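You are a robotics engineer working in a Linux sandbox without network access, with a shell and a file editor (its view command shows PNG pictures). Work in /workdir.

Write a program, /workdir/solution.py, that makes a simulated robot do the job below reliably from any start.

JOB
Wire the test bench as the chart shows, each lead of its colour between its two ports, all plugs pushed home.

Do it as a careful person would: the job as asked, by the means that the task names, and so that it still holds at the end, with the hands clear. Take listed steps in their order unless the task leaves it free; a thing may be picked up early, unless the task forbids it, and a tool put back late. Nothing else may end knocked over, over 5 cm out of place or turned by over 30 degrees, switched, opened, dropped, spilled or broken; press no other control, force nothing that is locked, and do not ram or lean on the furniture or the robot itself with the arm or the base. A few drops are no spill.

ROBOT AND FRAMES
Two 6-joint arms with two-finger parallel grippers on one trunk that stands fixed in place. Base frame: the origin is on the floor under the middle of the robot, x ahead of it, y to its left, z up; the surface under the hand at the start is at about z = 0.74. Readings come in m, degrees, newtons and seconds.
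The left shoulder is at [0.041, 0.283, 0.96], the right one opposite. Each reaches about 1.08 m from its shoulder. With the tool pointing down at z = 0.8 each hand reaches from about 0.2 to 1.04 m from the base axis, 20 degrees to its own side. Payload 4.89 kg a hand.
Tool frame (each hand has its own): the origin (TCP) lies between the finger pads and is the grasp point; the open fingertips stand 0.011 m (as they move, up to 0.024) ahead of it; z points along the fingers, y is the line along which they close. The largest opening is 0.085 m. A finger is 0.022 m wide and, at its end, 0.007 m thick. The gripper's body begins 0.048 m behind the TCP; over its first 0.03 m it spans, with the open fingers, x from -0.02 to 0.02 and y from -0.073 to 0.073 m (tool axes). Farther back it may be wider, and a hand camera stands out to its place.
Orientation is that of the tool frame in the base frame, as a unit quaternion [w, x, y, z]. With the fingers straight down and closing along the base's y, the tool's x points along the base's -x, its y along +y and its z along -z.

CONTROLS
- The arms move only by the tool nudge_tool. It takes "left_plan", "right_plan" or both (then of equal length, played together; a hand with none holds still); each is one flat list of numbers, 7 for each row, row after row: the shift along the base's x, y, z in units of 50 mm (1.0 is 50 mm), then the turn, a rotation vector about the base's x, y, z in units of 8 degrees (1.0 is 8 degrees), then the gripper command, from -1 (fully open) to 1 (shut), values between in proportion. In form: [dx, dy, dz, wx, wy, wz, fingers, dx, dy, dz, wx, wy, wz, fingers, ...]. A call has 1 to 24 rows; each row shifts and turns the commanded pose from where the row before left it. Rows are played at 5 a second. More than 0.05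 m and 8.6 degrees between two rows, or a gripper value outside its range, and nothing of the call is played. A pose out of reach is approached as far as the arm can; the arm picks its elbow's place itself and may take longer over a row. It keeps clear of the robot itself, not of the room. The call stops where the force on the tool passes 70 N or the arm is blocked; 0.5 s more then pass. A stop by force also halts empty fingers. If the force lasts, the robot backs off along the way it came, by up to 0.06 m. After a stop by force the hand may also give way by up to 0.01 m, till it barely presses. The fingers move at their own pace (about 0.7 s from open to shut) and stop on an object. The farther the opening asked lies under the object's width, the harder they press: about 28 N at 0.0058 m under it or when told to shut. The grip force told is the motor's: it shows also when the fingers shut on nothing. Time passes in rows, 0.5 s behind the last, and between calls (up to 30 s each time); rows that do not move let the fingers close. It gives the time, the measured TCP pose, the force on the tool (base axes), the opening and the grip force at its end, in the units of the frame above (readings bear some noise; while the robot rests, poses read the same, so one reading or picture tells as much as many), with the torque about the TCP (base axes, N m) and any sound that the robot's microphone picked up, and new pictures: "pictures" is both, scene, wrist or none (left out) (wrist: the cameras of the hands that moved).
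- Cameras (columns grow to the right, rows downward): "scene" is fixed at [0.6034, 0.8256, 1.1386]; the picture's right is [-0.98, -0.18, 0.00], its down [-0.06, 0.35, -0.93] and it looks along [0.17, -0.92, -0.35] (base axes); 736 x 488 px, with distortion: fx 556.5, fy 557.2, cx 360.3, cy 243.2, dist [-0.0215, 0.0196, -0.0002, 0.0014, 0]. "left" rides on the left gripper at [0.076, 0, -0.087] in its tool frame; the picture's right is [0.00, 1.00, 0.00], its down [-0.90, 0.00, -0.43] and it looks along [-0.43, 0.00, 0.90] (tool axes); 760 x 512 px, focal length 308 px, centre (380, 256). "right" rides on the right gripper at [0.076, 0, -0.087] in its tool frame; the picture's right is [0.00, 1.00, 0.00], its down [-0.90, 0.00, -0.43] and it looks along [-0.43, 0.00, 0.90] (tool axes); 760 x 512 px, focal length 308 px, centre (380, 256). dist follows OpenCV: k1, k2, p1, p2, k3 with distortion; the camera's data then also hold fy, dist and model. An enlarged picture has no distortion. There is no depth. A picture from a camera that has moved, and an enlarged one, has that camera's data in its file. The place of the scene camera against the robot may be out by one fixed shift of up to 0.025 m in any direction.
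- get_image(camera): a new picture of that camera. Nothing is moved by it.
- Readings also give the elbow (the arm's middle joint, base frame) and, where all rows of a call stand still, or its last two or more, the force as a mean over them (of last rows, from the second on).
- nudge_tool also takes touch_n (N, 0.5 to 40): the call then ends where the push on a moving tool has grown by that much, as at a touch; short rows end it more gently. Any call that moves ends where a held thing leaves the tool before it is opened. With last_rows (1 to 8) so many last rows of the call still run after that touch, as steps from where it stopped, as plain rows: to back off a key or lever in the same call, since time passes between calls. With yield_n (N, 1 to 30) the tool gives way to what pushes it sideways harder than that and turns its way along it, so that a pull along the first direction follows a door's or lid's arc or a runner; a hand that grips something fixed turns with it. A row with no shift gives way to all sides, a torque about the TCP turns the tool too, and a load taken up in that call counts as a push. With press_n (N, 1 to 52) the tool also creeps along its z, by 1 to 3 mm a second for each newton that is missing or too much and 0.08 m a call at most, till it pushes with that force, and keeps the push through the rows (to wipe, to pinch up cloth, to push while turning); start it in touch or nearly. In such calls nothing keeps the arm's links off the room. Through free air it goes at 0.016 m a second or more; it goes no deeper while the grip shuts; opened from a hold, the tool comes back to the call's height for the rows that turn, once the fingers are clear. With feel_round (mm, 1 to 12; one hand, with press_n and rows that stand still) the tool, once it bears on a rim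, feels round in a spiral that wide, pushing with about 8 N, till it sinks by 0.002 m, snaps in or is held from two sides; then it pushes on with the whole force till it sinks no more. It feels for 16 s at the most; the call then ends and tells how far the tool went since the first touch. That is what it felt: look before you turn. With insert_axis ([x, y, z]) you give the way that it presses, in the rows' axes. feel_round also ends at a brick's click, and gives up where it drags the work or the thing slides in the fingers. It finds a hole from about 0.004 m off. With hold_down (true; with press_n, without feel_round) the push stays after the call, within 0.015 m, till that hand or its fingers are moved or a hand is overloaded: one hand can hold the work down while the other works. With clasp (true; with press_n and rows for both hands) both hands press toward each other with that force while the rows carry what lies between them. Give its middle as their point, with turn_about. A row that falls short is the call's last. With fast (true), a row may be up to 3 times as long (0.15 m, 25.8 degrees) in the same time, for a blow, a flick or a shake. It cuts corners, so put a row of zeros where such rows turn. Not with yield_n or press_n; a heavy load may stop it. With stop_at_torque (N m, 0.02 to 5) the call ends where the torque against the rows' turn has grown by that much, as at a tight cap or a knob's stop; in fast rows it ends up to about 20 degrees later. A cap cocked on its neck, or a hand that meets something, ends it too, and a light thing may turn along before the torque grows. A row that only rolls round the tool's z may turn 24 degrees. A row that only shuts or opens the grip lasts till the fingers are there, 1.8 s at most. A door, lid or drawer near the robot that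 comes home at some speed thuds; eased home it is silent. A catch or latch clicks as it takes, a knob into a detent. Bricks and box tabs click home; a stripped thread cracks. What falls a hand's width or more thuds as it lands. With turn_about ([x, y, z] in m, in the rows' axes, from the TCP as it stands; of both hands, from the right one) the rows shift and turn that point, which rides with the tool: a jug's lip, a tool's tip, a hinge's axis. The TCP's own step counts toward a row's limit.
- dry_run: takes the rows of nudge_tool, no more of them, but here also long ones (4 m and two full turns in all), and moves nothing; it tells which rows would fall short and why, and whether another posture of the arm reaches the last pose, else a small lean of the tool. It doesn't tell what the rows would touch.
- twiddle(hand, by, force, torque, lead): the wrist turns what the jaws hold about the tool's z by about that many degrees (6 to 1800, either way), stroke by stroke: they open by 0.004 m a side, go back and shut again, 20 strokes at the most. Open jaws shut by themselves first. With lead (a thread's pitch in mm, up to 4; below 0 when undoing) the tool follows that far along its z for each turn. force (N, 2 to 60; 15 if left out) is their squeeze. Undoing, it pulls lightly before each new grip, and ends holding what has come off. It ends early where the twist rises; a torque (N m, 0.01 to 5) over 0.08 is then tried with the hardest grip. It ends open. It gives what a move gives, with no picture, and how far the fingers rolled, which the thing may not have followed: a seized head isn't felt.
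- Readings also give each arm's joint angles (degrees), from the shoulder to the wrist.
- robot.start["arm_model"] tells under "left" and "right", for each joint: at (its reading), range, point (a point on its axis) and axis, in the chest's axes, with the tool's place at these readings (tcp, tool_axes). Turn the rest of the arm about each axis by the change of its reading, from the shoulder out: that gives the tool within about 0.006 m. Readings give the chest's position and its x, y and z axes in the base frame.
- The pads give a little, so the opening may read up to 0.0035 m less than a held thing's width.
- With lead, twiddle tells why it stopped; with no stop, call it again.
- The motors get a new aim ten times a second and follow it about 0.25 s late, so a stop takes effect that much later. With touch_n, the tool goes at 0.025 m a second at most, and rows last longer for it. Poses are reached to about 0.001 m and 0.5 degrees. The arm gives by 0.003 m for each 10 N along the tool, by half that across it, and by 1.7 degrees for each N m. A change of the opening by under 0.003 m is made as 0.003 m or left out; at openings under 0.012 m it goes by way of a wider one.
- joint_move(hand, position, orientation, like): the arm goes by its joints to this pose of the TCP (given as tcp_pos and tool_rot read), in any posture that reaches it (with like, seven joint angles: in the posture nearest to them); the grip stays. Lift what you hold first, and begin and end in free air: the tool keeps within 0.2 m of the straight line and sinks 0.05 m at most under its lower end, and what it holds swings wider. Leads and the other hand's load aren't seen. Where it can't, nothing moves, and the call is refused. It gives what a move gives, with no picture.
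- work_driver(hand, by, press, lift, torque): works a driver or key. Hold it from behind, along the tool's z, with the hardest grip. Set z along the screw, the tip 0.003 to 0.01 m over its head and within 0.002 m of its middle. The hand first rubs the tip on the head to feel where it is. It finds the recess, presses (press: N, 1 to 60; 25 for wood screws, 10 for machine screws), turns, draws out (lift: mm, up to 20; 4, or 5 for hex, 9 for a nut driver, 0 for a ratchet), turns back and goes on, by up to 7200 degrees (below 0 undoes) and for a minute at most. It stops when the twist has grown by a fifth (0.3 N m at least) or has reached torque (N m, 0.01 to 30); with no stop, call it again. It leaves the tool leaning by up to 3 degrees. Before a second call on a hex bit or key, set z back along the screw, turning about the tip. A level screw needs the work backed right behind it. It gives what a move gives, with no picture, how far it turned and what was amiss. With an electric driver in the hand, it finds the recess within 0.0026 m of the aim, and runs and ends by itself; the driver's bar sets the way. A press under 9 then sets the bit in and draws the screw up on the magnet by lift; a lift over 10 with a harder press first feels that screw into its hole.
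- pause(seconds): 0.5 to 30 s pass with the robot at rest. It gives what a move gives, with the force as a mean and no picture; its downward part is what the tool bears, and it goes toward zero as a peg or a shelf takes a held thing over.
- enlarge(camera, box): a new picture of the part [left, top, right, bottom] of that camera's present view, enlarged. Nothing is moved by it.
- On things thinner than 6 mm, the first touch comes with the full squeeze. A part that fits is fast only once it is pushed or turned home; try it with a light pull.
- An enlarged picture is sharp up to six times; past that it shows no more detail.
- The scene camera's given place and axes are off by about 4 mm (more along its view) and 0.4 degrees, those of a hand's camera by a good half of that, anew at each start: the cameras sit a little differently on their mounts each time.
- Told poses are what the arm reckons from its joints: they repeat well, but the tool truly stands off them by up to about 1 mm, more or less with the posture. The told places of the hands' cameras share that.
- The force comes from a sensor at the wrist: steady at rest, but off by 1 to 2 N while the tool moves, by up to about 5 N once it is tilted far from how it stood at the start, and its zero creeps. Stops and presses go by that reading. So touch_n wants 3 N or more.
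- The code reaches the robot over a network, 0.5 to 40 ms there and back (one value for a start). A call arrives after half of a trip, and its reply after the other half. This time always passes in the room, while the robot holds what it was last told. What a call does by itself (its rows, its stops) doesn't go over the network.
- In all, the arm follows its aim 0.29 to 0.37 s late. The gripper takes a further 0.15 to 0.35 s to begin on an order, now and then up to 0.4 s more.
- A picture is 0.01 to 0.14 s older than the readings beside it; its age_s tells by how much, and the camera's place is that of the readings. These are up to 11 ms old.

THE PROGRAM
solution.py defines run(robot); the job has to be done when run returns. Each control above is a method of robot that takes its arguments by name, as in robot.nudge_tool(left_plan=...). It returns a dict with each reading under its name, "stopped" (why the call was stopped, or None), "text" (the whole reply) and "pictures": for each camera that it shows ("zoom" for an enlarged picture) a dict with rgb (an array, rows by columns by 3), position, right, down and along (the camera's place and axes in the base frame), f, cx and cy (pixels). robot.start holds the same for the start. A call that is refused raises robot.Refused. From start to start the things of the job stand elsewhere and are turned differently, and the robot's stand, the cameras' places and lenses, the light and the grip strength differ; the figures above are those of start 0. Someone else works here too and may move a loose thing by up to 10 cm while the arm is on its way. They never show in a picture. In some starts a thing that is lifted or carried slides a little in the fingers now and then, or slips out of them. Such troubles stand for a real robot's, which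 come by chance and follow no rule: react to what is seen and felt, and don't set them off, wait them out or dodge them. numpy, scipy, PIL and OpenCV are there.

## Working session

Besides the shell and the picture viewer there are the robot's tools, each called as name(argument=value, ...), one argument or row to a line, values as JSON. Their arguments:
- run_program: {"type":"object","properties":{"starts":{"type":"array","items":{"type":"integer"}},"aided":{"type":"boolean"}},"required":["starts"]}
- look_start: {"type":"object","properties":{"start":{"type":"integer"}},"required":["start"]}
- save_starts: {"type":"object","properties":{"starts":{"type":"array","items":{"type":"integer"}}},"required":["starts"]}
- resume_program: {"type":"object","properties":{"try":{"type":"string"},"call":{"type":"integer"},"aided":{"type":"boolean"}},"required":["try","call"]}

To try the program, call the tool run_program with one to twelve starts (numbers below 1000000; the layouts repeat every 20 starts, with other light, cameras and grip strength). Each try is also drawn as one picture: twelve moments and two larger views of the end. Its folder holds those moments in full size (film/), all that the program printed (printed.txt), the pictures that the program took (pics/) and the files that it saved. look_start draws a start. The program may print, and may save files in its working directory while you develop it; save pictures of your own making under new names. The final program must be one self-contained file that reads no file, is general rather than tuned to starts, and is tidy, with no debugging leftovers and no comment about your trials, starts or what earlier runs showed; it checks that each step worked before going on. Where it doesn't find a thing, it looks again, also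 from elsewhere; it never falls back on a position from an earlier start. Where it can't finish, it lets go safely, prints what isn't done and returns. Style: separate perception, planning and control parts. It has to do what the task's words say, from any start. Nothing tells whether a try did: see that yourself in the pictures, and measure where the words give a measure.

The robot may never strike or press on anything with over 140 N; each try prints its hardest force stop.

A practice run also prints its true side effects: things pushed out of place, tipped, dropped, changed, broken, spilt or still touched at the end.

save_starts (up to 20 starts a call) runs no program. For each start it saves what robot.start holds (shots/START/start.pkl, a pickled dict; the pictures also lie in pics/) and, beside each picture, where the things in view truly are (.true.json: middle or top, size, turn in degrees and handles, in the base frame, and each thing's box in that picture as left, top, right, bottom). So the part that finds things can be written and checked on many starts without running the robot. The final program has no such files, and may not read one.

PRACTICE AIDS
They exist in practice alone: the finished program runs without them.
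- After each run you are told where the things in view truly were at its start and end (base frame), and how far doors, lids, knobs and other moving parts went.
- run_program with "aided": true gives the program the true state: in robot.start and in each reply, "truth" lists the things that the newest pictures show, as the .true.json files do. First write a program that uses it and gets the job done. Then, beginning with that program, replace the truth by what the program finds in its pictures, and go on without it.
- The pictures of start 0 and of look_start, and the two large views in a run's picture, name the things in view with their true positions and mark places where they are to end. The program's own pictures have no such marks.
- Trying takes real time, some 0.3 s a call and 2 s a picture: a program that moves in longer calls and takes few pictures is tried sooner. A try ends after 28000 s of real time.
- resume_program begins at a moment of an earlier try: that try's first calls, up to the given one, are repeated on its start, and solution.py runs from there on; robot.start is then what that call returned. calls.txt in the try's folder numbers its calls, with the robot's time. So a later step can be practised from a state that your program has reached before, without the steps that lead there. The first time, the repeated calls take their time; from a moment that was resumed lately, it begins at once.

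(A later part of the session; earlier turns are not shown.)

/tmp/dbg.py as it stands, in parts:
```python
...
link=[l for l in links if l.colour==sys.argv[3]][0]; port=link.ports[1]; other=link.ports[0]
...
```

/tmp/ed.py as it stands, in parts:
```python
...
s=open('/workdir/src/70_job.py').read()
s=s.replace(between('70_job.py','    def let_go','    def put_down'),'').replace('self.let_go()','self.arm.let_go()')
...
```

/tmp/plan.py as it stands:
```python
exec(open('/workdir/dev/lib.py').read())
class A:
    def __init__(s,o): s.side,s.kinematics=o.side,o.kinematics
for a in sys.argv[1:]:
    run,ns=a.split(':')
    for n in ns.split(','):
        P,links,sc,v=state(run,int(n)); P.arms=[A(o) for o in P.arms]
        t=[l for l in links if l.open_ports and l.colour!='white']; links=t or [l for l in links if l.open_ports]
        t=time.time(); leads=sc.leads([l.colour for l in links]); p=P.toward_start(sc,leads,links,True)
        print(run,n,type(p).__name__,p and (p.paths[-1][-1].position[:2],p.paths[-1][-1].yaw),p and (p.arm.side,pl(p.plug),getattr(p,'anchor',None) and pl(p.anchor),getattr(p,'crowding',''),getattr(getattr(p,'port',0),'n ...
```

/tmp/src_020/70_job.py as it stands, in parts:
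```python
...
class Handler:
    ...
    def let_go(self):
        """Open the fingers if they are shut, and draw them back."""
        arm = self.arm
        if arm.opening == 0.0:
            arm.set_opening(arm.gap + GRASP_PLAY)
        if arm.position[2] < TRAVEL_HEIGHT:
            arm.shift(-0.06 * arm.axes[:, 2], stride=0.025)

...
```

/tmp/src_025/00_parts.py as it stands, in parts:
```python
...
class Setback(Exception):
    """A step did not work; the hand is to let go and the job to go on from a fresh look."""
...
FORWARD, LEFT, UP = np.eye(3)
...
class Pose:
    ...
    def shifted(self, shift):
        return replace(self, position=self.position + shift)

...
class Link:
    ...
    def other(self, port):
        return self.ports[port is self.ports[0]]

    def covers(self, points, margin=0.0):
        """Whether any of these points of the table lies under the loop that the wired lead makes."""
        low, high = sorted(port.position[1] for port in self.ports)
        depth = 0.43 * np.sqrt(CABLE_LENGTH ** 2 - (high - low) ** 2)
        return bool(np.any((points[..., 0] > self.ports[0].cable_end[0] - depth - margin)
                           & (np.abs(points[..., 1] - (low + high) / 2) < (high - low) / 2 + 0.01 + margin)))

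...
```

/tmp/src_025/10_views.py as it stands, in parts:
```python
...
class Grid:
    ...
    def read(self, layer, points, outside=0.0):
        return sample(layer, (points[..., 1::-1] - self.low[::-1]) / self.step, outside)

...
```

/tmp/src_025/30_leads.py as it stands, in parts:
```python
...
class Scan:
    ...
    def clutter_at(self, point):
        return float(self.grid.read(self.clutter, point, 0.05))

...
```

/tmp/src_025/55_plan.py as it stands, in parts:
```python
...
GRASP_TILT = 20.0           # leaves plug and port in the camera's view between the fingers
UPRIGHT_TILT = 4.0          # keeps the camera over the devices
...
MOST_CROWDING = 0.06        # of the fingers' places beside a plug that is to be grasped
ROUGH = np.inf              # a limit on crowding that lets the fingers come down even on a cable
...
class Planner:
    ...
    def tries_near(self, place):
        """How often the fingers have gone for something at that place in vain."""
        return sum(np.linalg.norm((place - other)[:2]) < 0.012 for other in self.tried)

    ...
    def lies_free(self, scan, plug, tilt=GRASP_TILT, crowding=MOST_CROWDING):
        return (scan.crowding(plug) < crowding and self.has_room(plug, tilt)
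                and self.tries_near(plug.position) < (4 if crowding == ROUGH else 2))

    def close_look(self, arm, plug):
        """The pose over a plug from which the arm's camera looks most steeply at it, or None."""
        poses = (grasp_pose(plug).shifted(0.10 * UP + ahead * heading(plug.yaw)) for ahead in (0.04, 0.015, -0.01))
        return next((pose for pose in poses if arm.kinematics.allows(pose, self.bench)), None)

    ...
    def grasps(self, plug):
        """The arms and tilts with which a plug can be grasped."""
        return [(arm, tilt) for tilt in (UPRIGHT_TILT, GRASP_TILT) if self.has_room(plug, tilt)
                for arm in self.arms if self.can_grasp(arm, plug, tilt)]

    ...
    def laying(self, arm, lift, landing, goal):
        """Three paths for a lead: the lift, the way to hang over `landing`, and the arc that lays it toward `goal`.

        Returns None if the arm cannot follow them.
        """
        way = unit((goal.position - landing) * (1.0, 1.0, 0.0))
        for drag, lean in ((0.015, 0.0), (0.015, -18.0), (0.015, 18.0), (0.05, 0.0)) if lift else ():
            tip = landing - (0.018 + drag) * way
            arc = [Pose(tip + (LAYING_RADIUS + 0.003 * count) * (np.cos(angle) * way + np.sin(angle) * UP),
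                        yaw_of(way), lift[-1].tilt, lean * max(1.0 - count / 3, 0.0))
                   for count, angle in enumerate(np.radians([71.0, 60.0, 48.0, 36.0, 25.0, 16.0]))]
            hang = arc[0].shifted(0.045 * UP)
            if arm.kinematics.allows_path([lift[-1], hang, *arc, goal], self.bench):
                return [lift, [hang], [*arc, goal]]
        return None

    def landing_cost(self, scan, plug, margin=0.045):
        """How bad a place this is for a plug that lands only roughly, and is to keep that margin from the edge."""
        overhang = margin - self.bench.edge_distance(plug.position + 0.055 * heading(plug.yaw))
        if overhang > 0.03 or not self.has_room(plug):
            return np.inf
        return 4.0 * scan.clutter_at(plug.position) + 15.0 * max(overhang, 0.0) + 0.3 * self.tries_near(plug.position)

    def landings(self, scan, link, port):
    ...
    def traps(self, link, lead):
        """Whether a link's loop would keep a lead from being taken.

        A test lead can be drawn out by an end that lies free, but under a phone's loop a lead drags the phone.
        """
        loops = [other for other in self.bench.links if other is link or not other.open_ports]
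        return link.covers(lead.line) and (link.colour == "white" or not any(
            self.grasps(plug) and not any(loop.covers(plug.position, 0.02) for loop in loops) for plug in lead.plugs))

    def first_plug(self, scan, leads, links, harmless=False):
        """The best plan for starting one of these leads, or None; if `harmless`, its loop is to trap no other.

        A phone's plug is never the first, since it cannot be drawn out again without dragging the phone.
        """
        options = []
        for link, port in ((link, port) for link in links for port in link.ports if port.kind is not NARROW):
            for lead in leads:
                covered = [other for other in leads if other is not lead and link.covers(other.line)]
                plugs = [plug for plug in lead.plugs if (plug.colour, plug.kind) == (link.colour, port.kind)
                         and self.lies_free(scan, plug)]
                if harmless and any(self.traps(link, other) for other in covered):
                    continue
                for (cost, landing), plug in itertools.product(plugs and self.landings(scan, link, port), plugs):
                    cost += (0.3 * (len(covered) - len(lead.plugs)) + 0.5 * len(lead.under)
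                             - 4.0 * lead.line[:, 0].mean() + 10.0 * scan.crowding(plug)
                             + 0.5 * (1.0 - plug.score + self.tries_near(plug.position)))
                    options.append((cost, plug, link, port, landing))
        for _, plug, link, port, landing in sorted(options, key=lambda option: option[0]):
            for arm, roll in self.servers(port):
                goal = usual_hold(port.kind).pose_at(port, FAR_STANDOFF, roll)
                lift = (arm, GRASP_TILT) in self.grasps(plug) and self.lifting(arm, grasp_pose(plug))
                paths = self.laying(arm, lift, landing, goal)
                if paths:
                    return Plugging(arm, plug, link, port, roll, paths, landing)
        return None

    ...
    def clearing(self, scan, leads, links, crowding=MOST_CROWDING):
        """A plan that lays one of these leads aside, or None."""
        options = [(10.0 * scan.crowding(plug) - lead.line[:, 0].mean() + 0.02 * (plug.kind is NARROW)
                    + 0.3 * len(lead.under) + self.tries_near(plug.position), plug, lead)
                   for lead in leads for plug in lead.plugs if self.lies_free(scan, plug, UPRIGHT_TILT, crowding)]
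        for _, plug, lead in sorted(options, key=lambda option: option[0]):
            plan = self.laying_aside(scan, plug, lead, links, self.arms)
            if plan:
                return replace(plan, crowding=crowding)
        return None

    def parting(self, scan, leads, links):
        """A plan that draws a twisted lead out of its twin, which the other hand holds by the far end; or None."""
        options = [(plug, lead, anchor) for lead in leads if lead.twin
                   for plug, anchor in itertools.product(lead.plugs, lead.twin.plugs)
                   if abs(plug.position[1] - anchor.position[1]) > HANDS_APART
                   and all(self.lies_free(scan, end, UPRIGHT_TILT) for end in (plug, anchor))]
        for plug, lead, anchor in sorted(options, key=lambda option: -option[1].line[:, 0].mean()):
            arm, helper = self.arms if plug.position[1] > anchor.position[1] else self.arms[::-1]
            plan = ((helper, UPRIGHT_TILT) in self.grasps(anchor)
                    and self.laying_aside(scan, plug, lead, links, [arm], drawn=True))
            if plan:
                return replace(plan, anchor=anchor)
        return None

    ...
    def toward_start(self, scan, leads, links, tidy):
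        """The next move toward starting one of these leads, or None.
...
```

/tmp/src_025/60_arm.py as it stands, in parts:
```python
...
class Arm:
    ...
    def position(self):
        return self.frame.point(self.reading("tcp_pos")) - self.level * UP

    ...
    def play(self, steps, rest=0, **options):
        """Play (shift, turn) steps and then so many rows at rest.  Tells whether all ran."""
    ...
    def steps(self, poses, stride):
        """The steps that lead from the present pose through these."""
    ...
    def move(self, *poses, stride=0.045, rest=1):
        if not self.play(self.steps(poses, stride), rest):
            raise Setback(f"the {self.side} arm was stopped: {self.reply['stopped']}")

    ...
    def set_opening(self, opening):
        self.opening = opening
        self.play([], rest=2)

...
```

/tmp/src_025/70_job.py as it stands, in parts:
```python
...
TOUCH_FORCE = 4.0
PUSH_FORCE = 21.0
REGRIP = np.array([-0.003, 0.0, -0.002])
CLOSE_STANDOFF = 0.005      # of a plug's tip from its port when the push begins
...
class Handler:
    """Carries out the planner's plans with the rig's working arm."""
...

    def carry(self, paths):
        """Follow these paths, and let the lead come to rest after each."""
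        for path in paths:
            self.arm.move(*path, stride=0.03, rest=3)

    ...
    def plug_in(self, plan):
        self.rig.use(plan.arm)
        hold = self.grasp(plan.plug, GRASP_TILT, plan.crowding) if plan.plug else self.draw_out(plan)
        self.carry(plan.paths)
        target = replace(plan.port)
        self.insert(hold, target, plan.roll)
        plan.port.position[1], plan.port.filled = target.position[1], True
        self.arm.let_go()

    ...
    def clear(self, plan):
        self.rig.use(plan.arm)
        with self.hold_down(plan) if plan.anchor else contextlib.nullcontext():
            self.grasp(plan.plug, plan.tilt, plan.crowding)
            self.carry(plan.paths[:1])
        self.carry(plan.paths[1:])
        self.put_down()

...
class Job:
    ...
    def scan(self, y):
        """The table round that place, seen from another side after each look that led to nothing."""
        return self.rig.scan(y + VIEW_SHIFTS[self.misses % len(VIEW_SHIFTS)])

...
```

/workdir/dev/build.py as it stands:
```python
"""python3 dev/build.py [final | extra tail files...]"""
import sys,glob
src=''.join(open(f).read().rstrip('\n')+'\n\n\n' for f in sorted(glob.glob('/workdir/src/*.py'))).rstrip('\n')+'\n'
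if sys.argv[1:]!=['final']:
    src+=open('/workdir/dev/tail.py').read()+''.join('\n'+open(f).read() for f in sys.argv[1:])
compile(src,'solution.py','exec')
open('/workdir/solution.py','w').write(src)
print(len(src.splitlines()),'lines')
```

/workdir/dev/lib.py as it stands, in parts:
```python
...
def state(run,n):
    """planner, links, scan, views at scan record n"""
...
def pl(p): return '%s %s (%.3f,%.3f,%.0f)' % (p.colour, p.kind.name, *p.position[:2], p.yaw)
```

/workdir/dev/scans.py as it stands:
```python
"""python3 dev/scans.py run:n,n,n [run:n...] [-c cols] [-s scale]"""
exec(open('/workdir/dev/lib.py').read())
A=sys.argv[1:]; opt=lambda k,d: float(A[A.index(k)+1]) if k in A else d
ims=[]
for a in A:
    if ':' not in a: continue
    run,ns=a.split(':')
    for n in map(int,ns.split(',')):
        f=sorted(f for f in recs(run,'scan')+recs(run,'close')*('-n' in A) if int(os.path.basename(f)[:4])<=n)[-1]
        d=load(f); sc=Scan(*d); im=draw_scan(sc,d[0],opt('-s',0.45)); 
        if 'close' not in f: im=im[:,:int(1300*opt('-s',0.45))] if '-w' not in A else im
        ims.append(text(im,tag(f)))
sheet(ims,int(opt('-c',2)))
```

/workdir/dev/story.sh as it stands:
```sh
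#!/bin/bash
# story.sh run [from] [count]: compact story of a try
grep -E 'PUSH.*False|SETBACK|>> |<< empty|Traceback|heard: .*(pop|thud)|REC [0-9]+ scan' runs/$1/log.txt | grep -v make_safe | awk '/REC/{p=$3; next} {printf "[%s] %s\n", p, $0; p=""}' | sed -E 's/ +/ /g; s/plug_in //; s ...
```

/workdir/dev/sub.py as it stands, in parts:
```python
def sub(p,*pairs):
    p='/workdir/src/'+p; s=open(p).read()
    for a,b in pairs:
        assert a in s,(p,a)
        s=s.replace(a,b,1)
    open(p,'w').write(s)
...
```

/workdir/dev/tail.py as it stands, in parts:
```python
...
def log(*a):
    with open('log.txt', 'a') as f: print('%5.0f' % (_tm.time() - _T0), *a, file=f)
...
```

View /tmp/a.png

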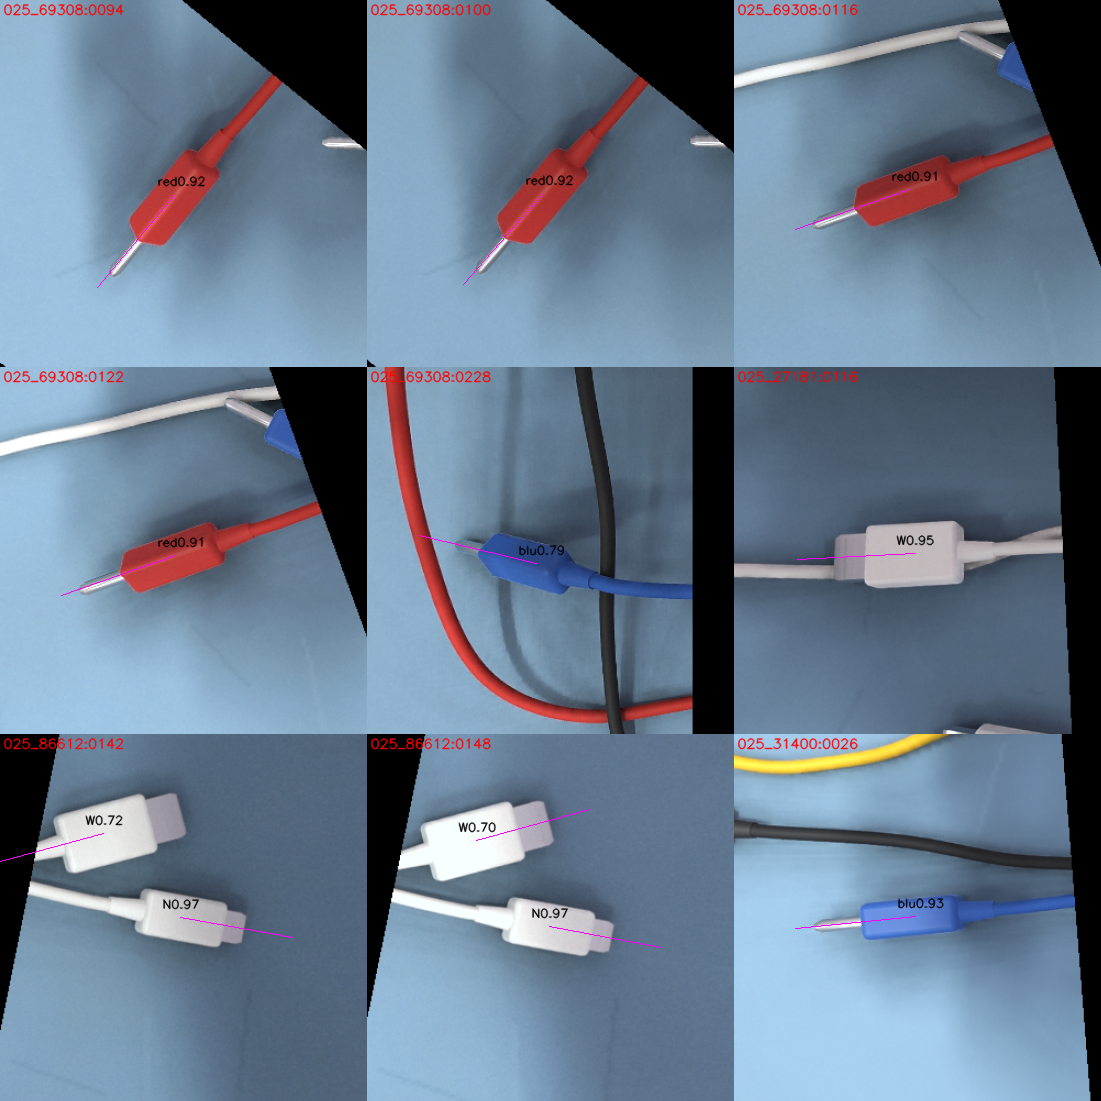

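```bash
cd /workdir; cat > /tmp/e.py <<'E'
exec(open('/workdir/dev/sub.py').read())
sub('55_plan.py',
('''    def close_look(self, arm, plug):''','''    def in_loop(self, plug, *coming):
        """Whether a plug lies within the loop of a wired lead, or of one of those to come."""
        return any(link.covers(plug.position, 0.02) for link in self.bench.links
                   if link in coming or not link.open_ports)

    def lifts_free(self, scan, plug, tilt=GRASP_TILT, crowding=MOST_CROWDING):
        """Whether a loose lead can be lifted by this plug.  Within a loop, it would raise that round the fingers."""
        return self.lies_free(scan, plug, tilt, crowding) and (crowding == ROUGH or not self.in_loop(plug))

    def close_look(self, arm, plug):'''),
('''(0.015, 18.0), (0.05, 0.0)) if lift''','''(0.015, 18.0), (0.05, 0.0), (0.08, 0.0)) if lift'''),
('''        return 4.0 * scan.clutter_at(plug.position) + 15.0 * max(overhang, 0.0) + 0.3 * self.tries_near(plug.position)
''','''        return (4.0 * scan.clutter_at(plug.position) + 15.0 * max(overhang, 0.0) + self.in_loop(plug)
                + 0.3 * self.tries_near(plug.position))
'''),
('''        loops = [other for other in self.bench.links if other is link or not other.open_ports]
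        return link.covers(lead.line) and (link.colour == "white" or not any(
            self.grasps(plug) and not any(loop.covers(plug.position, 0.02) for loop in loops) for plug in lead.plugs))
''','''        return link.covers(lead.line) and (link.colour == "white" or not any(
            self.grasps(plug) and not self.in_loop(plug, link) for plug in lead.plugs))
'''),
('''                         and self.lies_free(scan, plug)]''','''                         and self.lifts_free(scan, plug)]'''),
('''if self.lies_free(scan, plug, UPRIGHT_TILT, crowding)]''','''if self.lifts_free(scan, plug, UPRIGHT_TILT, crowding)]'''),
('''all(self.lies_free(scan, end, UPRIGHT_TILT)''','''all(self.lifts_free(scan, end, UPRIGHT_TILT)'''),
)
sub('70_job.py',
('''PUSH_FORCE = 21.0
''','''SNAG_FORCE = 8.0
PUSH_FORCE = 21.0
'''),
('''    def carry(self, paths):
''','''    def lift(self, path):
        """Follow a path slowly.  If the lead snags on the way, put it back."""
        arm, start = self.arm, self.arm.pose
        if not arm.play(arm.steps(path, 0.03), rest=2, touch_n=SNAG_FORCE):
            self.rig.planner.tried += [start.position, start.position]
            arm.move(start.shifted(0.04 * UP), start.shifted(0.002 * UP), stride=0.01)
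            arm.let_go()
            raise Setback("the lead has snagged")

    def carry(self, paths):
'''),
('''        self.carry(plan.paths)
''','''        self.lift(plan.paths[0])
        self.carry(plan.paths[1:])
'''),
('''self.carry(plan.paths[:1])''','''self.lift(plan.paths[0])'''),
)
E
python3 /tmp/e.py; python3 /tmp/dbg.py 025_start69308 188 blue | sed '/----/,$d' | grep " 0.29 "; python3 /tmp/plan.py 025_start69308:32,170 | cut -c1-200; (python3 /tmp/fuzz.py '019_*' '024_*' > /tmp/fz_a.txt 2>&1 &); python3 /tmp/fuzz.py '025_*' > /tmp/fz_b.txt 2>&1; cat /tmp/fz_b.txt;  paste /tmp/fz_after.txt /tmp/fz_a.txt; for r in runs/025_*; do echo $r $(grep -o 'PLAN .' $r/log.txt | cut -c6 | tr -d '\n'); done
```

```text
101.0 0.29 [ 0.8172 -0.2309  0.    ] 1.49 [('right', -20.0, True, True)]
106.0 0.29 [ 0.7926 -0.2368  0.    ] 1.55 [('right', -20.0, True, True)]
111.0 0.29 [ 0.7686 -0.2448  0.    ] 1.56 [('right', -20.0, True, True)]
116.0 0.29 [ 0.7454 -0.2549  0.    ] 1.63 [('right', -20.0, True, True)]
121.0 0.29 [ 0.7232 -0.2669  0.    ] 0.55 [('right', -20.0, True, True)]
126.0 0.29 [ 0.7021 -0.2809  0.    ] 0.18 [('right', -20.0, True, True)]
131.0 0.29 [ 0.6823 -0.2967  0.    ] 0.27 [('right', -20.0, True, True)]
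136.0 0.29 [ 0.664  -0.3141  0.    ] inf [('right', -20.0, False, True)]
141.0 0.29 [ 0.6472 -0.333   0.    ] inf [('right', -20.0, False, True)]
146.0 0.29 [ 0.6321 -0.3534  0.    ] inf [('right', -20.0, False, True)]
025_start69308 32 Plugging (array([ 0.7818, -0.5076]), 0.0) ('right', 'blue test (0.778,-0.130,97)', None, 0.06, 'the right blue socket') 2s
025_start69308 170 Clearing (array([ 0.6583, -0.4705]), -100.0) ('right', 'blue test (0.804,-0.126,63)', None, inf, '') 1s
025_start14144 PPPPPPPP
025_start16183 PPPPCPPPP
025_start22369 PPPPCPPPP
025_start27181 RRPPPPCCCPPPP
025_start30110 PPPPPPPP
025_start31400 PPPPCCPPPP
025_start47714 PPPPCCPPPP
025_start57727 PPPPCCPPPP
025_start69308 PPPPc(170:1s)P
025_start73215 CRPPPPCPPPP
025_start86612 PPPPACAPPPP
025_start91817 RPPPPPPPP
019_start143715 CPPPCPPPP	019_start143715 CPPPCPPPP
019_start265512 PPPPCCPPPP	019_start265512 PPPPCCPPPP
019_start356719 PPPPCCPPPP	019_start356719 PPPPCCPPPP
019_start412907 PPPPCCPPCP	019_start412907 PPPPCCPPCP
019_start58206 	019_start58206 
019_start731204 PPPPPPPP	019_start731204 PRPPPPPP
019_start870016 RPPPPCPPPP	019_start870016 RPPPPCPPPP
019_start990010 PPPPPPPP	019_start990010 PPPPPPPP
024_start102 PPPPAPPPPCP	024_start102 PPPPAPPPPCP
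024_start305 PPPPAPPPP	024_start305 PPPPAPPPP
024_start4413 RPPPPCCPPPP	024_start4413 RPPPPCCPPPP
024_start58206 RRPPPPACPPPP	024_start58206 RRPPPPACPPPP
024_start900011 RRPPPPPPCPPPP	
024_start900016 RPPPPCPPPP	
runs/025_start14144 PPPPPPPP
runs/025_start16183 PPPPCPPPP
runs/025_start22369 PPPPCPPPP
runs/025_start27181 RRPPPPCCCPPPP
runs/025_start30110 PPPPPPPP
runs/025_start31400 PPPPCCPPPP
runs/025_start47714 PPPPCCPPPP
runs/025_start57727 PPPPCCPPPP
runs/025_start69308 PPPPCPCPPPP
runs/025_start73215 CRPPPPCPPPP
runs/025_start86612 PPPPCCCPPPP
runs/025_start91817 RPPPPPPPP
```

```bash
cd /workdir; sleep 60; cat /tmp/fz_a.txt | tail -2; dev/story.sh 019_start731204 | head -8; n=$(ls runs/019_start731204/rec/*_scan.pkl | sed -n 3p | xargs basename | cut -c1-4 | sed 's/^0*//'); echo $n; sed -i 's/p and (p.paths/p and hasattr(p,"paths") and (p.paths/' /tmp/plan.py; python3 /tmp/plan.py 019_start731204:$n | cut -c1-200; dev/story.sh 025_start86612 | grep -E "clear|rake"; python3 dev/scans.py 019_start731204:$n 025_start86612:104,112,118,124 025_start27181:104,112,118,124 -c 3 -s 0.36
```

```text
024_start900011 RRPPPPPPCPPPP
024_start900016 RPPPPCPPPP
[] 0 >> survey 
[8] 60 >> right yellow test (0.789,-0.428,-88) -> the right yellow socket roll -12 landing [ 0.7012 -0.1923 0. ]
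[20] 140 >> right RESET -> the right yellow socket roll -12 landing [ 0.7917 -0.1483 0. ]
[] 157 mv r t106 21 [ 0.8456 -0.4227 0.0614] 0.0 20.2 -11.9 F [0.2 0.5 0.3] gap 0.0101 heard: pop
[30] 234 >> right yellow test (0.804,-0.164,77) -> the left yellow socket
[42] 298 >> right blue test (0.833,-0.341,-95) -> the right blue socket roll -20 landing [ 0.792 -0.1881 0. ]
[54] 378 >> right blue test (0.793,-0.215,74) -> the left blue socket
[66] 434 >> right black test (0.727,-0.432,-93) -> the right black socket landing [0.7672 0.0033 0. ]
30
019_start731204 30 Plugging (array([ 0.7811, -0.4593]), 0.0) ('right', 'blue test (0.832,-0.348,-97)', None, 0.06, 'the right blue socket') 3s
[104] 590 >> clear right narrow (0.784,-0.099,-84) -> [0.6736 0.1085] yaw 100 ANCHOR white wide (0.800,0.303,79)
[112] 681 >> clear left wide (0.728,0.282,108) -> [ 0.6734 -0.1655] yaw -100
[118] 746 >> clear right wide (0.674,-0.170,-101) -> [0.733 0.2222] yaw 90 ANCHOR white narrow (0.673,0.112,100)
```

View /tmp/a.png

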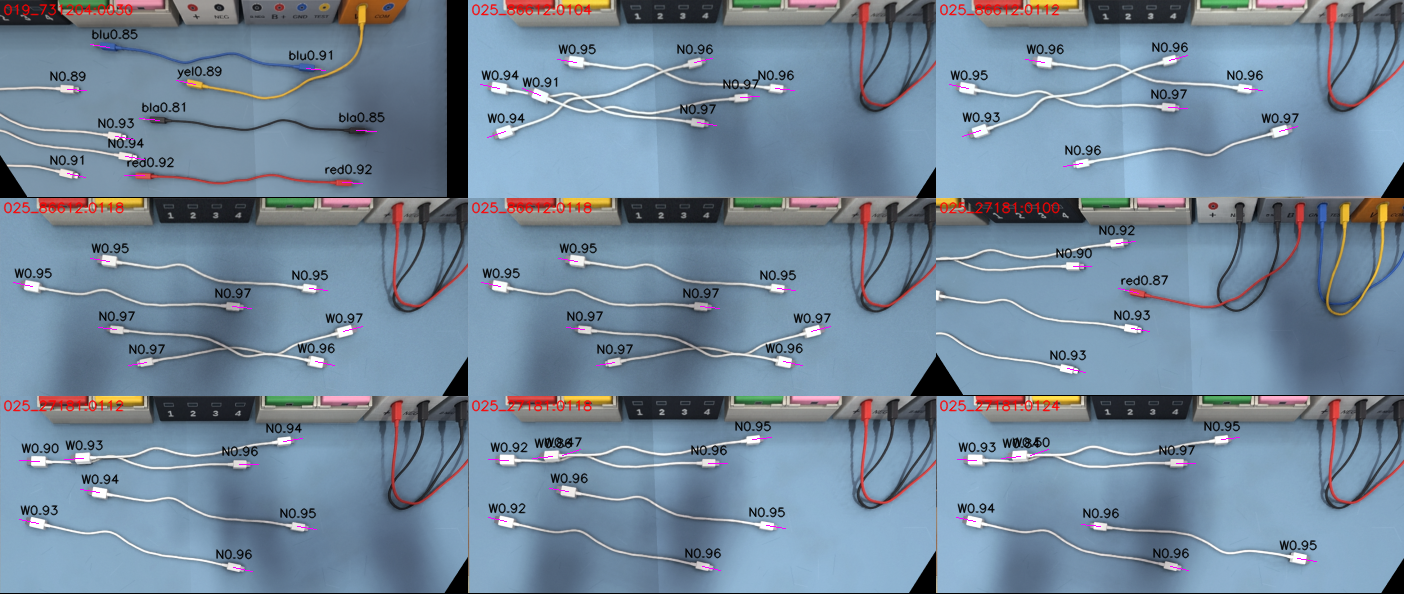

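```bash
cd /workdir; cat > /tmp/dbg2.py <<'E'
exec(open('/workdir/dev/lib.py').read())
class A:
    def __init__(s,o): s.side,s.kinematics=o.side,o.kinematics
P,links,sc,v=state(sys.argv[1],int(sys.argv[2])); P.arms=[A(o) for o in P.arms]
t=[l for l in links if l.open_ports and l.colour!='white']; links=t or [l for l in links if l.open_ports]
leads=sc.leads([l.colour for l in links])
for l in leads: print([(pl(p),P.in_loop(p),len(P.grasps(p))) for p in l.plugs],[k.colour for k in links if P.traps(k,l)])
p=P.toward_start(sc,leads,links,True); print(type(p).__name__,pl(p.plug),getattr(p,'start',None),getattr(p,'end',None))
E
python3 /tmp/dbg2.py 019_start731204 42; python3 dev/scans.py 019_start731204:42 -c 1 -s 0.6
```

```text
[('red test (0.641,-0.409,-92)', False, 2), ('red test (0.652,-0.079,88)', False, 4)] []
[('black test (0.727,-0.431,-93)', True, 1), ('black test (0.745,-0.102,86)', False, 3)] []
[('blue test (0.867,-0.020,82)', False, 0), ('blue test (0.833,-0.341,-95)', True, 2)] ['red', 'black', 'blue']
Raking blue test (0.867,-0.020,82) Pose(position=array([ 0.8803, -0.0203,  0.0263]), yaw=0.0, tilt=15.0, roll=0.0) Pose(position=array([ 0.8349, -0.0203,  0.0263]), yaw=0.0, tilt=15.0, roll=0.0)
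```

View /tmp/a.png

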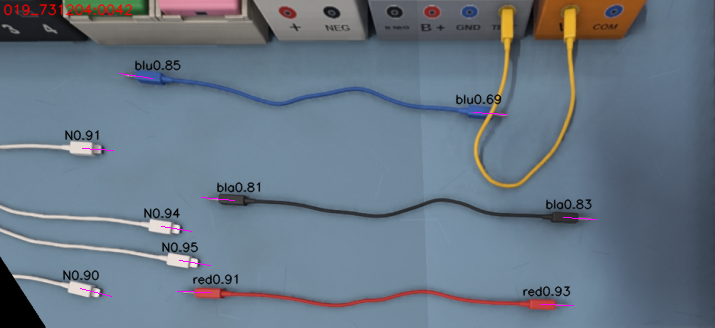

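```bash
cd /workdir; cat dev/x_inject.py
```

```text
import random
_n=int(_os.getcwd().split('start')[-1]); _rng=random.Random(_n); _left=[3 if _n>=900000 else 0]
_carry=Handler.carry
def _carry2(self, paths):
    if _left[0] and _rng.random()<0.25:
        _left[0]-=1; k=_rng.randrange(len(paths))
        _carry(self, paths[:k])
        steps=self.arm.steps(paths[k],0.03); n=_rng.randint(1,len(steps))
        self.arm.play(steps[:n]); log('>> INJECT',k,n,len(steps), self.arm.position.round(3))
        self.arm.set_opening(self.arm.gap+0.008); self.arm.set_opening(0.0)
        raise Setback('slipped (injected)')
    _carry(self,paths)
Handler.carry=_carry2
```

```bash
cd /workdir; cat > dev/x_inject.py <<'E'
import random
_n=int(_os.getcwd().split('start')[-1]); _rng=random.Random(_n); _left=[3 if _n>=900000 else 0]
_carry,_lift=Handler.carry,Handler.lift
def _drop(self, paths):
    _left[0]-=1; k=_rng.randrange(len(paths))
    _carry(self, paths[:k])
    steps=self.arm.steps(paths[k],0.03); n=_rng.randint(1,len(steps))
    self.arm.play(steps[:n]); log('>> INJECT',k,n,len(steps), self.arm.position.round(3))
    self.arm.set_opening(self.arm.gap+0.008); self.arm.set_opening(0.0)
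    raise Setback('slipped (injected)')
def _carry2(self, paths):
    if paths and _left[0] and _rng.random()<0.25: _drop(self,paths)
    _carry(self,paths)
def _lift2(self, path):
    if _left[0] and _rng.random()<0.12: _drop(self,[path])
    _lift(self,path)
Handler.carry,Handler.lift=_carry2,_lift2
E
python3 dev/build.py dev/x_inject.py; rm -rf /tmp/src_026; cp -r src /tmp/src_026
```

```text
2202 lines
```

run_program(
  starts=[69308,58206,11228,40518,33339,51022,900108,900126],
)

```text
start 69308: the program ran to its end; ended at 1012 s after 470 calls; force stops 0; side effects: none; picture: runs/026_start69308/film.png
truly, at the start (base frame, m): white charging lead middle [0.69, 0.193, 0.742]; wide plug middle [0.727, 0.354, 0.744], turned -10.0 degrees; narrow plug middle [0.656, 0.033, 0.743], turned 170.0 degrees; white charging lead middle [0.698, 0.142, 0.744]; wide plug middle [0.669, 0.307, 0.744], turned 9.0 degrees; narrow plug middle [0.727, -0.02, 0.743], turned -170.0 degrees; white charging lead middle [0.805, 0.009, 0.742]; wide plug middle [0.786, 0.175, 0.744], turned 6.0 degrees; narrow plug middle [0.823, -0.155, 0.743], turned -174.0 degrees; white charging lead middle [0.83, 0.202, 0.742]; wide plug middle [0.823, 0.368, 0.744], turned 2.0 degrees; narrow plug middle [0.837, 0.037, 0.743], turned -178.0 degrees; red test lead middle [0.675, -0.33, 0.743]; red test plug middle [0.699, -0.164, 0.744], turned -8.0 degrees; red test plug middle [0.65, -0.495, 0.744], turned 172.0 degrees; black test lead middle [0.727, -0.349, 0.743]
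truly, at the end (base frame, m): white charging lead middle [0.822, 0.175, 0.763]; wide plug middle [0.893, 0.083, 0.78], turned -90.0 degrees; narrow plug middle [0.893, 0.277, 0.78], turned -90.0 degrees; white charging lead middle [0.82, 0.097, 0.76]; wide plug middle [0.893, 0.011, 0.78], turned -90.0 degrees; narrow plug middle [0.893, 0.193, 0.78], turned -90.0 degrees; white charging lead middle [0.822, -0.051, 0.76]; wide plug middle [0.893, 0.047, 0.78], turned -90.0 degrees; narrow plug middle [0.893, -0.147, 0.78], turned -90.0 degrees; white charging lead middle [0.82, 0.026, 0.759]; wide plug middle [0.893, 0.119, 0.78], turned -90.0 degrees; narrow plug middle [0.893, -0.063, 0.78], turned -90.0 degrees; red test lead middle [0.809, -0.287, 0.763]; red test plug middle [0.894, -0.225, 0.78], turned -90.0 degrees; red test plug middle [0.894, -0.356, 0.78], turned -90.0 degrees; black test lead middle [0.806, -0.285, 0.761]
0 setbacks; ['All eight leads are wired as the chart shows.']

start 58206: the program ran to its end; ended at 1187 s after 537 calls; force stops 0; side effects: none; picture: runs/026_start58206/film.png
truly, at the start (base frame, m): white charging lead middle [0.687, 0.134, 0.742]; wide plug middle [0.68, 0.301, 0.744], turned 2.0 degrees; narrow plug middle [0.694, -0.03, 0.743], turned -178.0 degrees; white charging lead middle [0.78, 0.027, 0.742]; wide plug middle [0.754, 0.192, 0.744], turned 9.0 degrees; narrow plug middle [0.805, -0.136, 0.743], turned -171.0 degrees; white charging lead middle [0.78, 0.193, 0.743]; wide plug middle [0.723, 0.35, 0.744], turned 20.0 degrees; narrow plug middle [0.837, 0.039, 0.744], turned -160.0 degrees; white charging lead middle [0.824, 0.148, 0.742]; wide plug middle [0.835, 0.314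, 0.744], turned -4.0 degrees; narrow plug middle [0.813, -0.017, 0.743], turned 176.0 degrees; red test lead middle [0.812, -0.432, 0.744]; red test plug middle [0.87, -0.275, 0.744], turned -12.0 degrees; red test plug middle [0.751, -0.587, 0.744], turned 162.0 degrees; black test lead middle [0.718, -0.372, 0.743]
truly, at the end (base frame, m): white charging lead middle [0.821, 0.175, 0.763]; wide plug middle [0.893, 0.083, 0.78], turned -90.0 degrees; narrow plug middle [0.893, 0.277, 0.78], turned -90.0 degrees; white charging lead middle [0.82, 0.097, 0.76]; wide plug middle [0.893, 0.011, 0.78], turned -90.0 degrees; narrow plug middle [0.893, 0.193, 0.78], turned -90.0 degrees; white charging lead middle [0.822, -0.05, 0.761]; wide plug middle [0.893, 0.047, 0.78], turned -90.0 degrees; narrow plug middle [0.893, -0.147, 0.78], turned -90.0 degrees; white charging lead middle [0.819, 0.026, 0.761]; wide plug middle [0.893, 0.119, 0.78], turned -90.0 degrees; narrow plug middle [0.893, -0.063, 0.78], turned -90.0 degrees; red test lead middle [0.811, -0.286, 0.76]; red test plug middle [0.894, -0.356, 0.78], turned -90.0 degrees; red test plug middle [0.894, -0.225, 0.78], turned -90.0 degrees; black test lead middle [0.806, -0.286, 0.761]
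0 setbacks; ['All eight leads are wired as the chart shows.']

start 11228: the program ran to its end; ended at 1091 s after 494 calls; force stops 0; side effects: none; picture: runs/026_start11228/film.png
truly, at the start (base frame, m): white charging lead middle [0.69, 0.193, 0.742]; wide plug middle [0.727, 0.354, 0.744], turned -10.0 degrees; narrow plug middle [0.656, 0.033, 0.743], turned 170.0 degrees; white charging lead middle [0.698, 0.142, 0.744]; wide plug middle [0.669, 0.307, 0.744], turned 9.0 degrees; narrow plug middle [0.727, -0.02, 0.743], turned -170.0 degrees; white charging lead middle [0.805, 0.009, 0.742]; wide plug middle [0.786, 0.175, 0.744], turned 6.0 degrees; narrow plug middle [0.823, -0.155, 0.743], turned -174.0 degrees; white charging lead middle [0.83, 0.202, 0.742]; wide plug middle [0.823, 0.368, 0.744], turned 2.0 degrees; narrow plug middle [0.837, 0.037, 0.743], turned -178.0 degrees; red test lead middle [0.675, -0.33, 0.743]; red test plug middle [0.699, -0.164, 0.744], turned -8.0 degrees; red test plug middle [0.65, -0.495, 0.744], turned 172.0 degrees; black test lead middle [0.727, -0.349, 0.743]
truly, at the end (base frame, m): white charging lead middle [0.822, 0.175, 0.763]; wide plug middle [0.893, 0.083, 0.78], turned -90.0 degrees; narrow plug middle [0.893, 0.277, 0.78], turned -90.0 degrees; white charging lead middle [0.82, 0.097, 0.76]; wide plug middle [0.893, 0.011, 0.78], turned -90.0 degrees; narrow plug middle [0.893, 0.193, 0.78], turned -90.0 degrees; white charging lead middle [0.822, -0.051, 0.76]; wide plug middle [0.893, 0.047, 0.78], turned -90.0 degrees; narrow plug middle [0.893, -0.147, 0.78], turned -90.0 degrees; white charging lead middle [0.82, 0.026, 0.759]; wide plug middle [0.893, 0.119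, 0.78], turned -90.0 degrees; narrow plug middle [0.893, -0.063, 0.78], turned -90.0 degrees; red test lead middle [0.809, -0.287, 0.763]; red test plug middle [0.894, -0.225, 0.78], turned -90.0 degrees; red test plug middle [0.894, -0.356, 0.78], turned -90.0 degrees; black test lead middle [0.806, -0.285, 0.76]
0 setbacks; ['All eight leads are wired as the chart shows.']

start 40518: the program ran to its end; ended at 1047 s after 489 calls; force stops 0; side effects: none; picture: runs/026_start40518/film.png
truly, at the start (base frame, m): white charging lead middle [0.738, 0.126, 0.743]; wide plug middle [0.726, 0.292, 0.744], turned 8.0 degrees; narrow plug middle [0.749, -0.038, 0.743], turned -173.0 degrees; white charging lead middle [0.808, 0.139, 0.742]; wide plug middle [0.766, 0.3, 0.744], turned 6.0 degrees; narrow plug middle [0.866, -0.015, 0.743], turned -163.0 degrees; white charging lead middle [0.747, 0.059, 0.742]; wide plug middle [0.704, 0.22, 0.744], turned 18.0 degrees; narrow plug middle [0.785, -0.101, 0.743], turned -167.0 degrees; white charging lead middle [0.826, 0.143, 0.744]; wide plug middle [0.828, 0.308, 0.744], turned 2.0 degrees; narrow plug middle [0.82, -0.021, 0.743], turned -178.0 degrees; red test lead middle [0.697, -0.43, 0.744]; red test plug middle [0.711, -0.264, 0.746], turned -10.0 degrees; red test plug middle [0.698, -0.597, 0.744], turned -178.0 degrees; black test lead middle [0.693, -0.358, 0.744]
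truly, at the end (base frame, m): white charging lead middle [0.82, 0.047, 0.76]; wide plug middle [0.893, -0.039, 0.78], turned -90.0 degrees; narrow plug middle [0.893, 0.143, 0.78], turned -90.0 degrees; white charging lead middle [0.823, 0.125, 0.76]; wide plug middle [0.893, 0.033, 0.78], turned -90.0 degrees; narrow plug middle [0.893, 0.227, 0.78], turned -90.0 degrees; white charging lead middle [0.822, -0.101, 0.759]; wide plug middle [0.893, -0.003, 0.78], turned -90.0 degrees; narrow plug middle [0.893, -0.196, 0.78], turned -90.0 degrees; white charging lead middle [0.819, -0.023, 0.761]; wide plug middle [0.893, 0.069, 0.78], turned -90.0 degrees; narrow plug middle [0.893, -0.113, 0.78], turned -90.0 degrees; red test lead middle [0.81, -0.337, 0.76]; red test plug middle [0.894, -0.275, 0.78], turned -90.0 degrees; red test plug middle [0.894, -0.406, 0.78], turned -90.0 degrees; black test lead middle [0.805, -0.336, 0.761]
0 setbacks; ['All eight leads are wired as the chart shows.']

start 33339: the program ran to its end; ended at 1037 s after 480 calls; force stops 0; side effects: none; picture: runs/026_start33339/film.png
truly, at the start (base frame, m): white charging lead middle [0.689, 0.101, 0.742]; wide plug middle [0.717, 0.265, 0.744], turned -10.0 degrees; narrow plug middle [0.661, -0.062, 0.743], turned 170.0 degrees; white charging lead middle [0.808, 0.098, 0.744]; wide plug middle [0.81, 0.264, 0.744], turned -9.0 degrees; narrow plug middle [0.843, -0.061, 0.747], turned -159.0 degrees; white charging lead middle [0.812, 0.037, 0.742]; wide plug middle [0.86, 0.197, 0.744], turned -18.0 degrees; narrow plug middle [0.776, -0.124, 0.743], turned 168.0 degrees; white charging lead middle [0.826, -0.032, 0.745]; wide plug middle [0.725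, 0.091, 0.745], turned 58.0 degrees; narrow plug middle [0.877, -0.186, 0.743], turned -169.0 degrees; red test lead middle [0.69, -0.421, 0.743]; red test plug middle [0.695, -0.254, 0.744], turned -1.0 degrees; red test plug middle [0.686, -0.589, 0.744], turned 179.0 degrees; black test lead middle [0.808, -0.464, 0.743]
truly, at the end (base frame, m): white charging lead middle [0.821, 0.075, 0.763]; wide plug middle [0.893, -0.017, 0.78], turned -90.0 degrees; narrow plug middle [0.893, 0.177, 0.78], turned -90.0 degrees; white charging lead middle [0.82, -0.151, 0.764]; wide plug middle [0.893, -0.053, 0.78], turned -90.0 degrees; narrow plug middle [0.893, -0.247, 0.78], turned -90.0 degrees; white charging lead middle [0.82, -0.003, 0.76]; wide plug middle [0.893, -0.089, 0.78], turned -90.0 degrees; narrow plug middle [0.893, 0.092, 0.78], turned -90.0 degrees; white charging lead middle [0.819, -0.074, 0.76]; wide plug middle [0.893, 0.019, 0.78], turned -90.0 degrees; narrow plug middle [0.893, -0.163, 0.78], turned -90.0 degrees; red test lead middle [0.81, -0.387, 0.763]; red test plug middle [0.894, -0.325, 0.78], turned -90.0 degrees; red test plug middle [0.894, -0.456, 0.78], turned -90.0 degrees; black test lead middle [0.808, -0.386, 0.76]
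0 setbacks; ['All eight leads are wired as the chart shows.']

start 51022: the program ran to its end; ended at 1026 s after 478 calls; force stops 0; side effects: none; picture: runs/026_start51022/film.png
truly, at the start (base frame, m): white charging lead middle [0.68, 0.163, 0.743]; wide plug middle [0.651, 0.327, 0.744], turned 10.0 degrees; narrow plug middle [0.709, 0.001, 0.744], turned -170.0 degrees; white charging lead middle [0.702, 0.043, 0.742]; wide plug middle [0.74, 0.205, 0.744], turned -13.0 degrees; narrow plug middle [0.664, -0.117, 0.743], turned 167.0 degrees; white charging lead middle [0.796, 0.174, 0.743]; wide plug middle [0.814, 0.34, 0.744], turned -6.0 degrees; narrow plug middle [0.78, 0.01, 0.744], turned 174.0 degrees; white charging lead middle [0.772, 0.062, 0.743]; wide plug middle [0.766, 0.225, 0.745], turned 13.0 degrees; narrow plug middle [0.747, -0.1, 0.743], turned 170.0 degrees; red test lead middle [0.672, -0.361, 0.743]; red test plug middle [0.68, -0.193, 0.744], turned -3.0 degrees; red test plug middle [0.665, -0.528, 0.744], turned 177.0 degrees; black test lead middle [0.72, -0.329, 0.743]
truly, at the end (base frame, m): white charging lead middle [0.819, 0.026, 0.76]; wide plug middle [0.893, 0.119, 0.78], turned -90.0 degrees; narrow plug middle [0.893, -0.064, 0.78], turned -90.0 degrees; white charging lead middle [0.821, 0.175, 0.763]; wide plug middle [0.893, 0.083, 0.78], turned -90.0 degrees; narrow plug middle [0.893, 0.277, 0.78], turned -90.0 degrees; white charging lead middle [0.82, -0.05, 0.764]; wide plug middle [0.893, 0.047, 0.78], turned -90.0 degrees; narrow plug middle [0.893, -0.147, 0.78], turned -90.0 degrees; white charging lead middle [0.82, 0.097, 0.76]; wide plug middle [0.893, 0.011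, 0.78], turned -90.0 degrees; narrow plug middle [0.893, 0.193, 0.78], turned -90.0 degrees; red test lead middle [0.806, -0.288, 0.77]; red test plug middle [0.894, -0.356, 0.78], turned -90.0 degrees; red test plug middle [0.894, -0.225, 0.78], turned -90.0 degrees; black test lead middle [0.808, -0.298, 0.765]
0 setbacks; ['All eight leads are wired as the chart shows.']

start 900108: the program ran to its end; ended at 1178 s after 627 calls; force stops 0; side effects: tb black lead a on the floor; tb black lead b on the floor; picture: runs/026_start900108/film.png
truly, at the start (base frame, m): white charging lead middle [0.69, 0.193, 0.742]; wide plug middle [0.727, 0.354, 0.744], turned -10.0 degrees; narrow plug middle [0.656, 0.033, 0.743], turned 170.0 degrees; white charging lead middle [0.698, 0.142, 0.744]; wide plug middle [0.669, 0.307, 0.744], turned 9.0 degrees; narrow plug middle [0.727, -0.02, 0.743], turned -170.0 degrees; white charging lead middle [0.805, 0.009, 0.742]; wide plug middle [0.786, 0.175, 0.744], turned 6.0 degrees; narrow plug middle [0.823, -0.155, 0.743], turned -174.0 degrees; white charging lead middle [0.83, 0.202, 0.742]; wide plug middle [0.823, 0.368, 0.744], turned 2.0 degrees; narrow plug middle [0.837, 0.037, 0.743], turned -178.0 degrees; red test lead middle [0.675, -0.33, 0.743]; red test plug middle [0.699, -0.164, 0.744], turned -8.0 degrees; red test plug middle [0.65, -0.495, 0.744], turned 172.0 degrees; black test lead middle [0.727, -0.349, 0.743]
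truly, at the end (base frame, m): white charging lead middle [0.822, 0.175, 0.763]; wide plug middle [0.893, 0.083, 0.78], turned -90.0 degrees; narrow plug middle [0.893, 0.277, 0.78], turned -90.0 degrees; white charging lead middle [0.82, 0.097, 0.76]; wide plug middle [0.893, 0.011, 0.78], turned -90.0 degrees; narrow plug middle [0.893, 0.193, 0.78], turned -90.0 degrees; white charging lead middle [0.822, -0.051, 0.76]; wide plug middle [0.893, 0.047, 0.78], turned -90.0 degrees; narrow plug middle [0.893, -0.147, 0.78], turned -90.0 degrees; white charging lead middle [0.82, 0.026, 0.759]; wide plug middle [0.893, 0.119, 0.78], turned -90.0 degrees; narrow plug middle [0.893, -0.063, 0.78], turned -90.0 degrees; red test lead middle [0.81, -0.287, 0.76]; red test plug middle [0.895, -0.225, 0.78], turned -90.0 degrees; red test plug middle [0.894, -0.356, 0.78], turned -90.0 degrees; black test lead middle [0.538, -0.09, 0.009]
39 setbacks; ['Not done: the black lead from the left black socket to the right black socket.']

start 900126: the program ran to its end; ended at 1293 s after 590 calls; force stops 0; side effects: none; picture: runs/026_start900126/film.png
truly, at the start (base frame, m): white charging lead middle [0.687, 0.134, 0.742]; wide plug middle [0.68, 0.301, 0.744], turned 2.0 degrees; narrow plug middle [0.694, -0.03, 0.743], turned -178.0 degrees; white charging lead middle [0.78, 0.027, 0.742]; wide plug middle [0.754, 0.192, 0.744], turned 9.0 degrees; narrow plug middle [0.805, -0.136, 0.743], turned -171.0 degrees; white charging lead middle [0.78, 0.193, 0.743]; wide plug middle [0.723, 0.35, 0.744], turned 20.0 degrees; narrow plug middle [0.837, 0.039, 0.744], turned -160.0 degrees; white charging lead middle [0.824, 0.148, 0.742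]; wide plug middle [0.835, 0.314, 0.744], turned -4.0 degrees; narrow plug middle [0.813, -0.017, 0.743], turned 176.0 degrees; red test lead middle [0.812, -0.432, 0.744]; red test plug middle [0.87, -0.275, 0.744], turned -12.0 degrees; red test plug middle [0.751, -0.587, 0.744], turned 162.0 degrees; black test lead middle [0.718, -0.372, 0.743]
truly, at the end (base frame, m): white charging lead middle [0.821, 0.175, 0.763]; wide plug middle [0.893, 0.083, 0.78], turned -90.0 degrees; narrow plug middle [0.893, 0.277, 0.78], turned -90.0 degrees; white charging lead middle [0.82, 0.097, 0.759]; wide plug middle [0.893, 0.011, 0.78], turned -90.0 degrees; narrow plug middle [0.893, 0.193, 0.78], turned -90.0 degrees; white charging lead middle [0.821, -0.05, 0.761]; wide plug middle [0.893, 0.047, 0.78], turned -90.0 degrees; narrow plug middle [0.893, -0.147, 0.78], turned -90.0 degrees; white charging lead middle [0.819, 0.026, 0.761]; wide plug middle [0.893, 0.119, 0.78], turned -90.0 degrees; narrow plug middle [0.893, -0.063, 0.78], turned -90.0 degrees; red test lead middle [0.811, -0.286, 0.76]; red test plug middle [0.894, -0.356, 0.78], turned -90.0 degrees; red test plug middle [0.894, -0.225, 0.78], turned -90.0 degrees; black test lead middle [0.805, -0.286, 0.761]
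5 setbacks; ['All eight leads are wired as the chart shows.']
```

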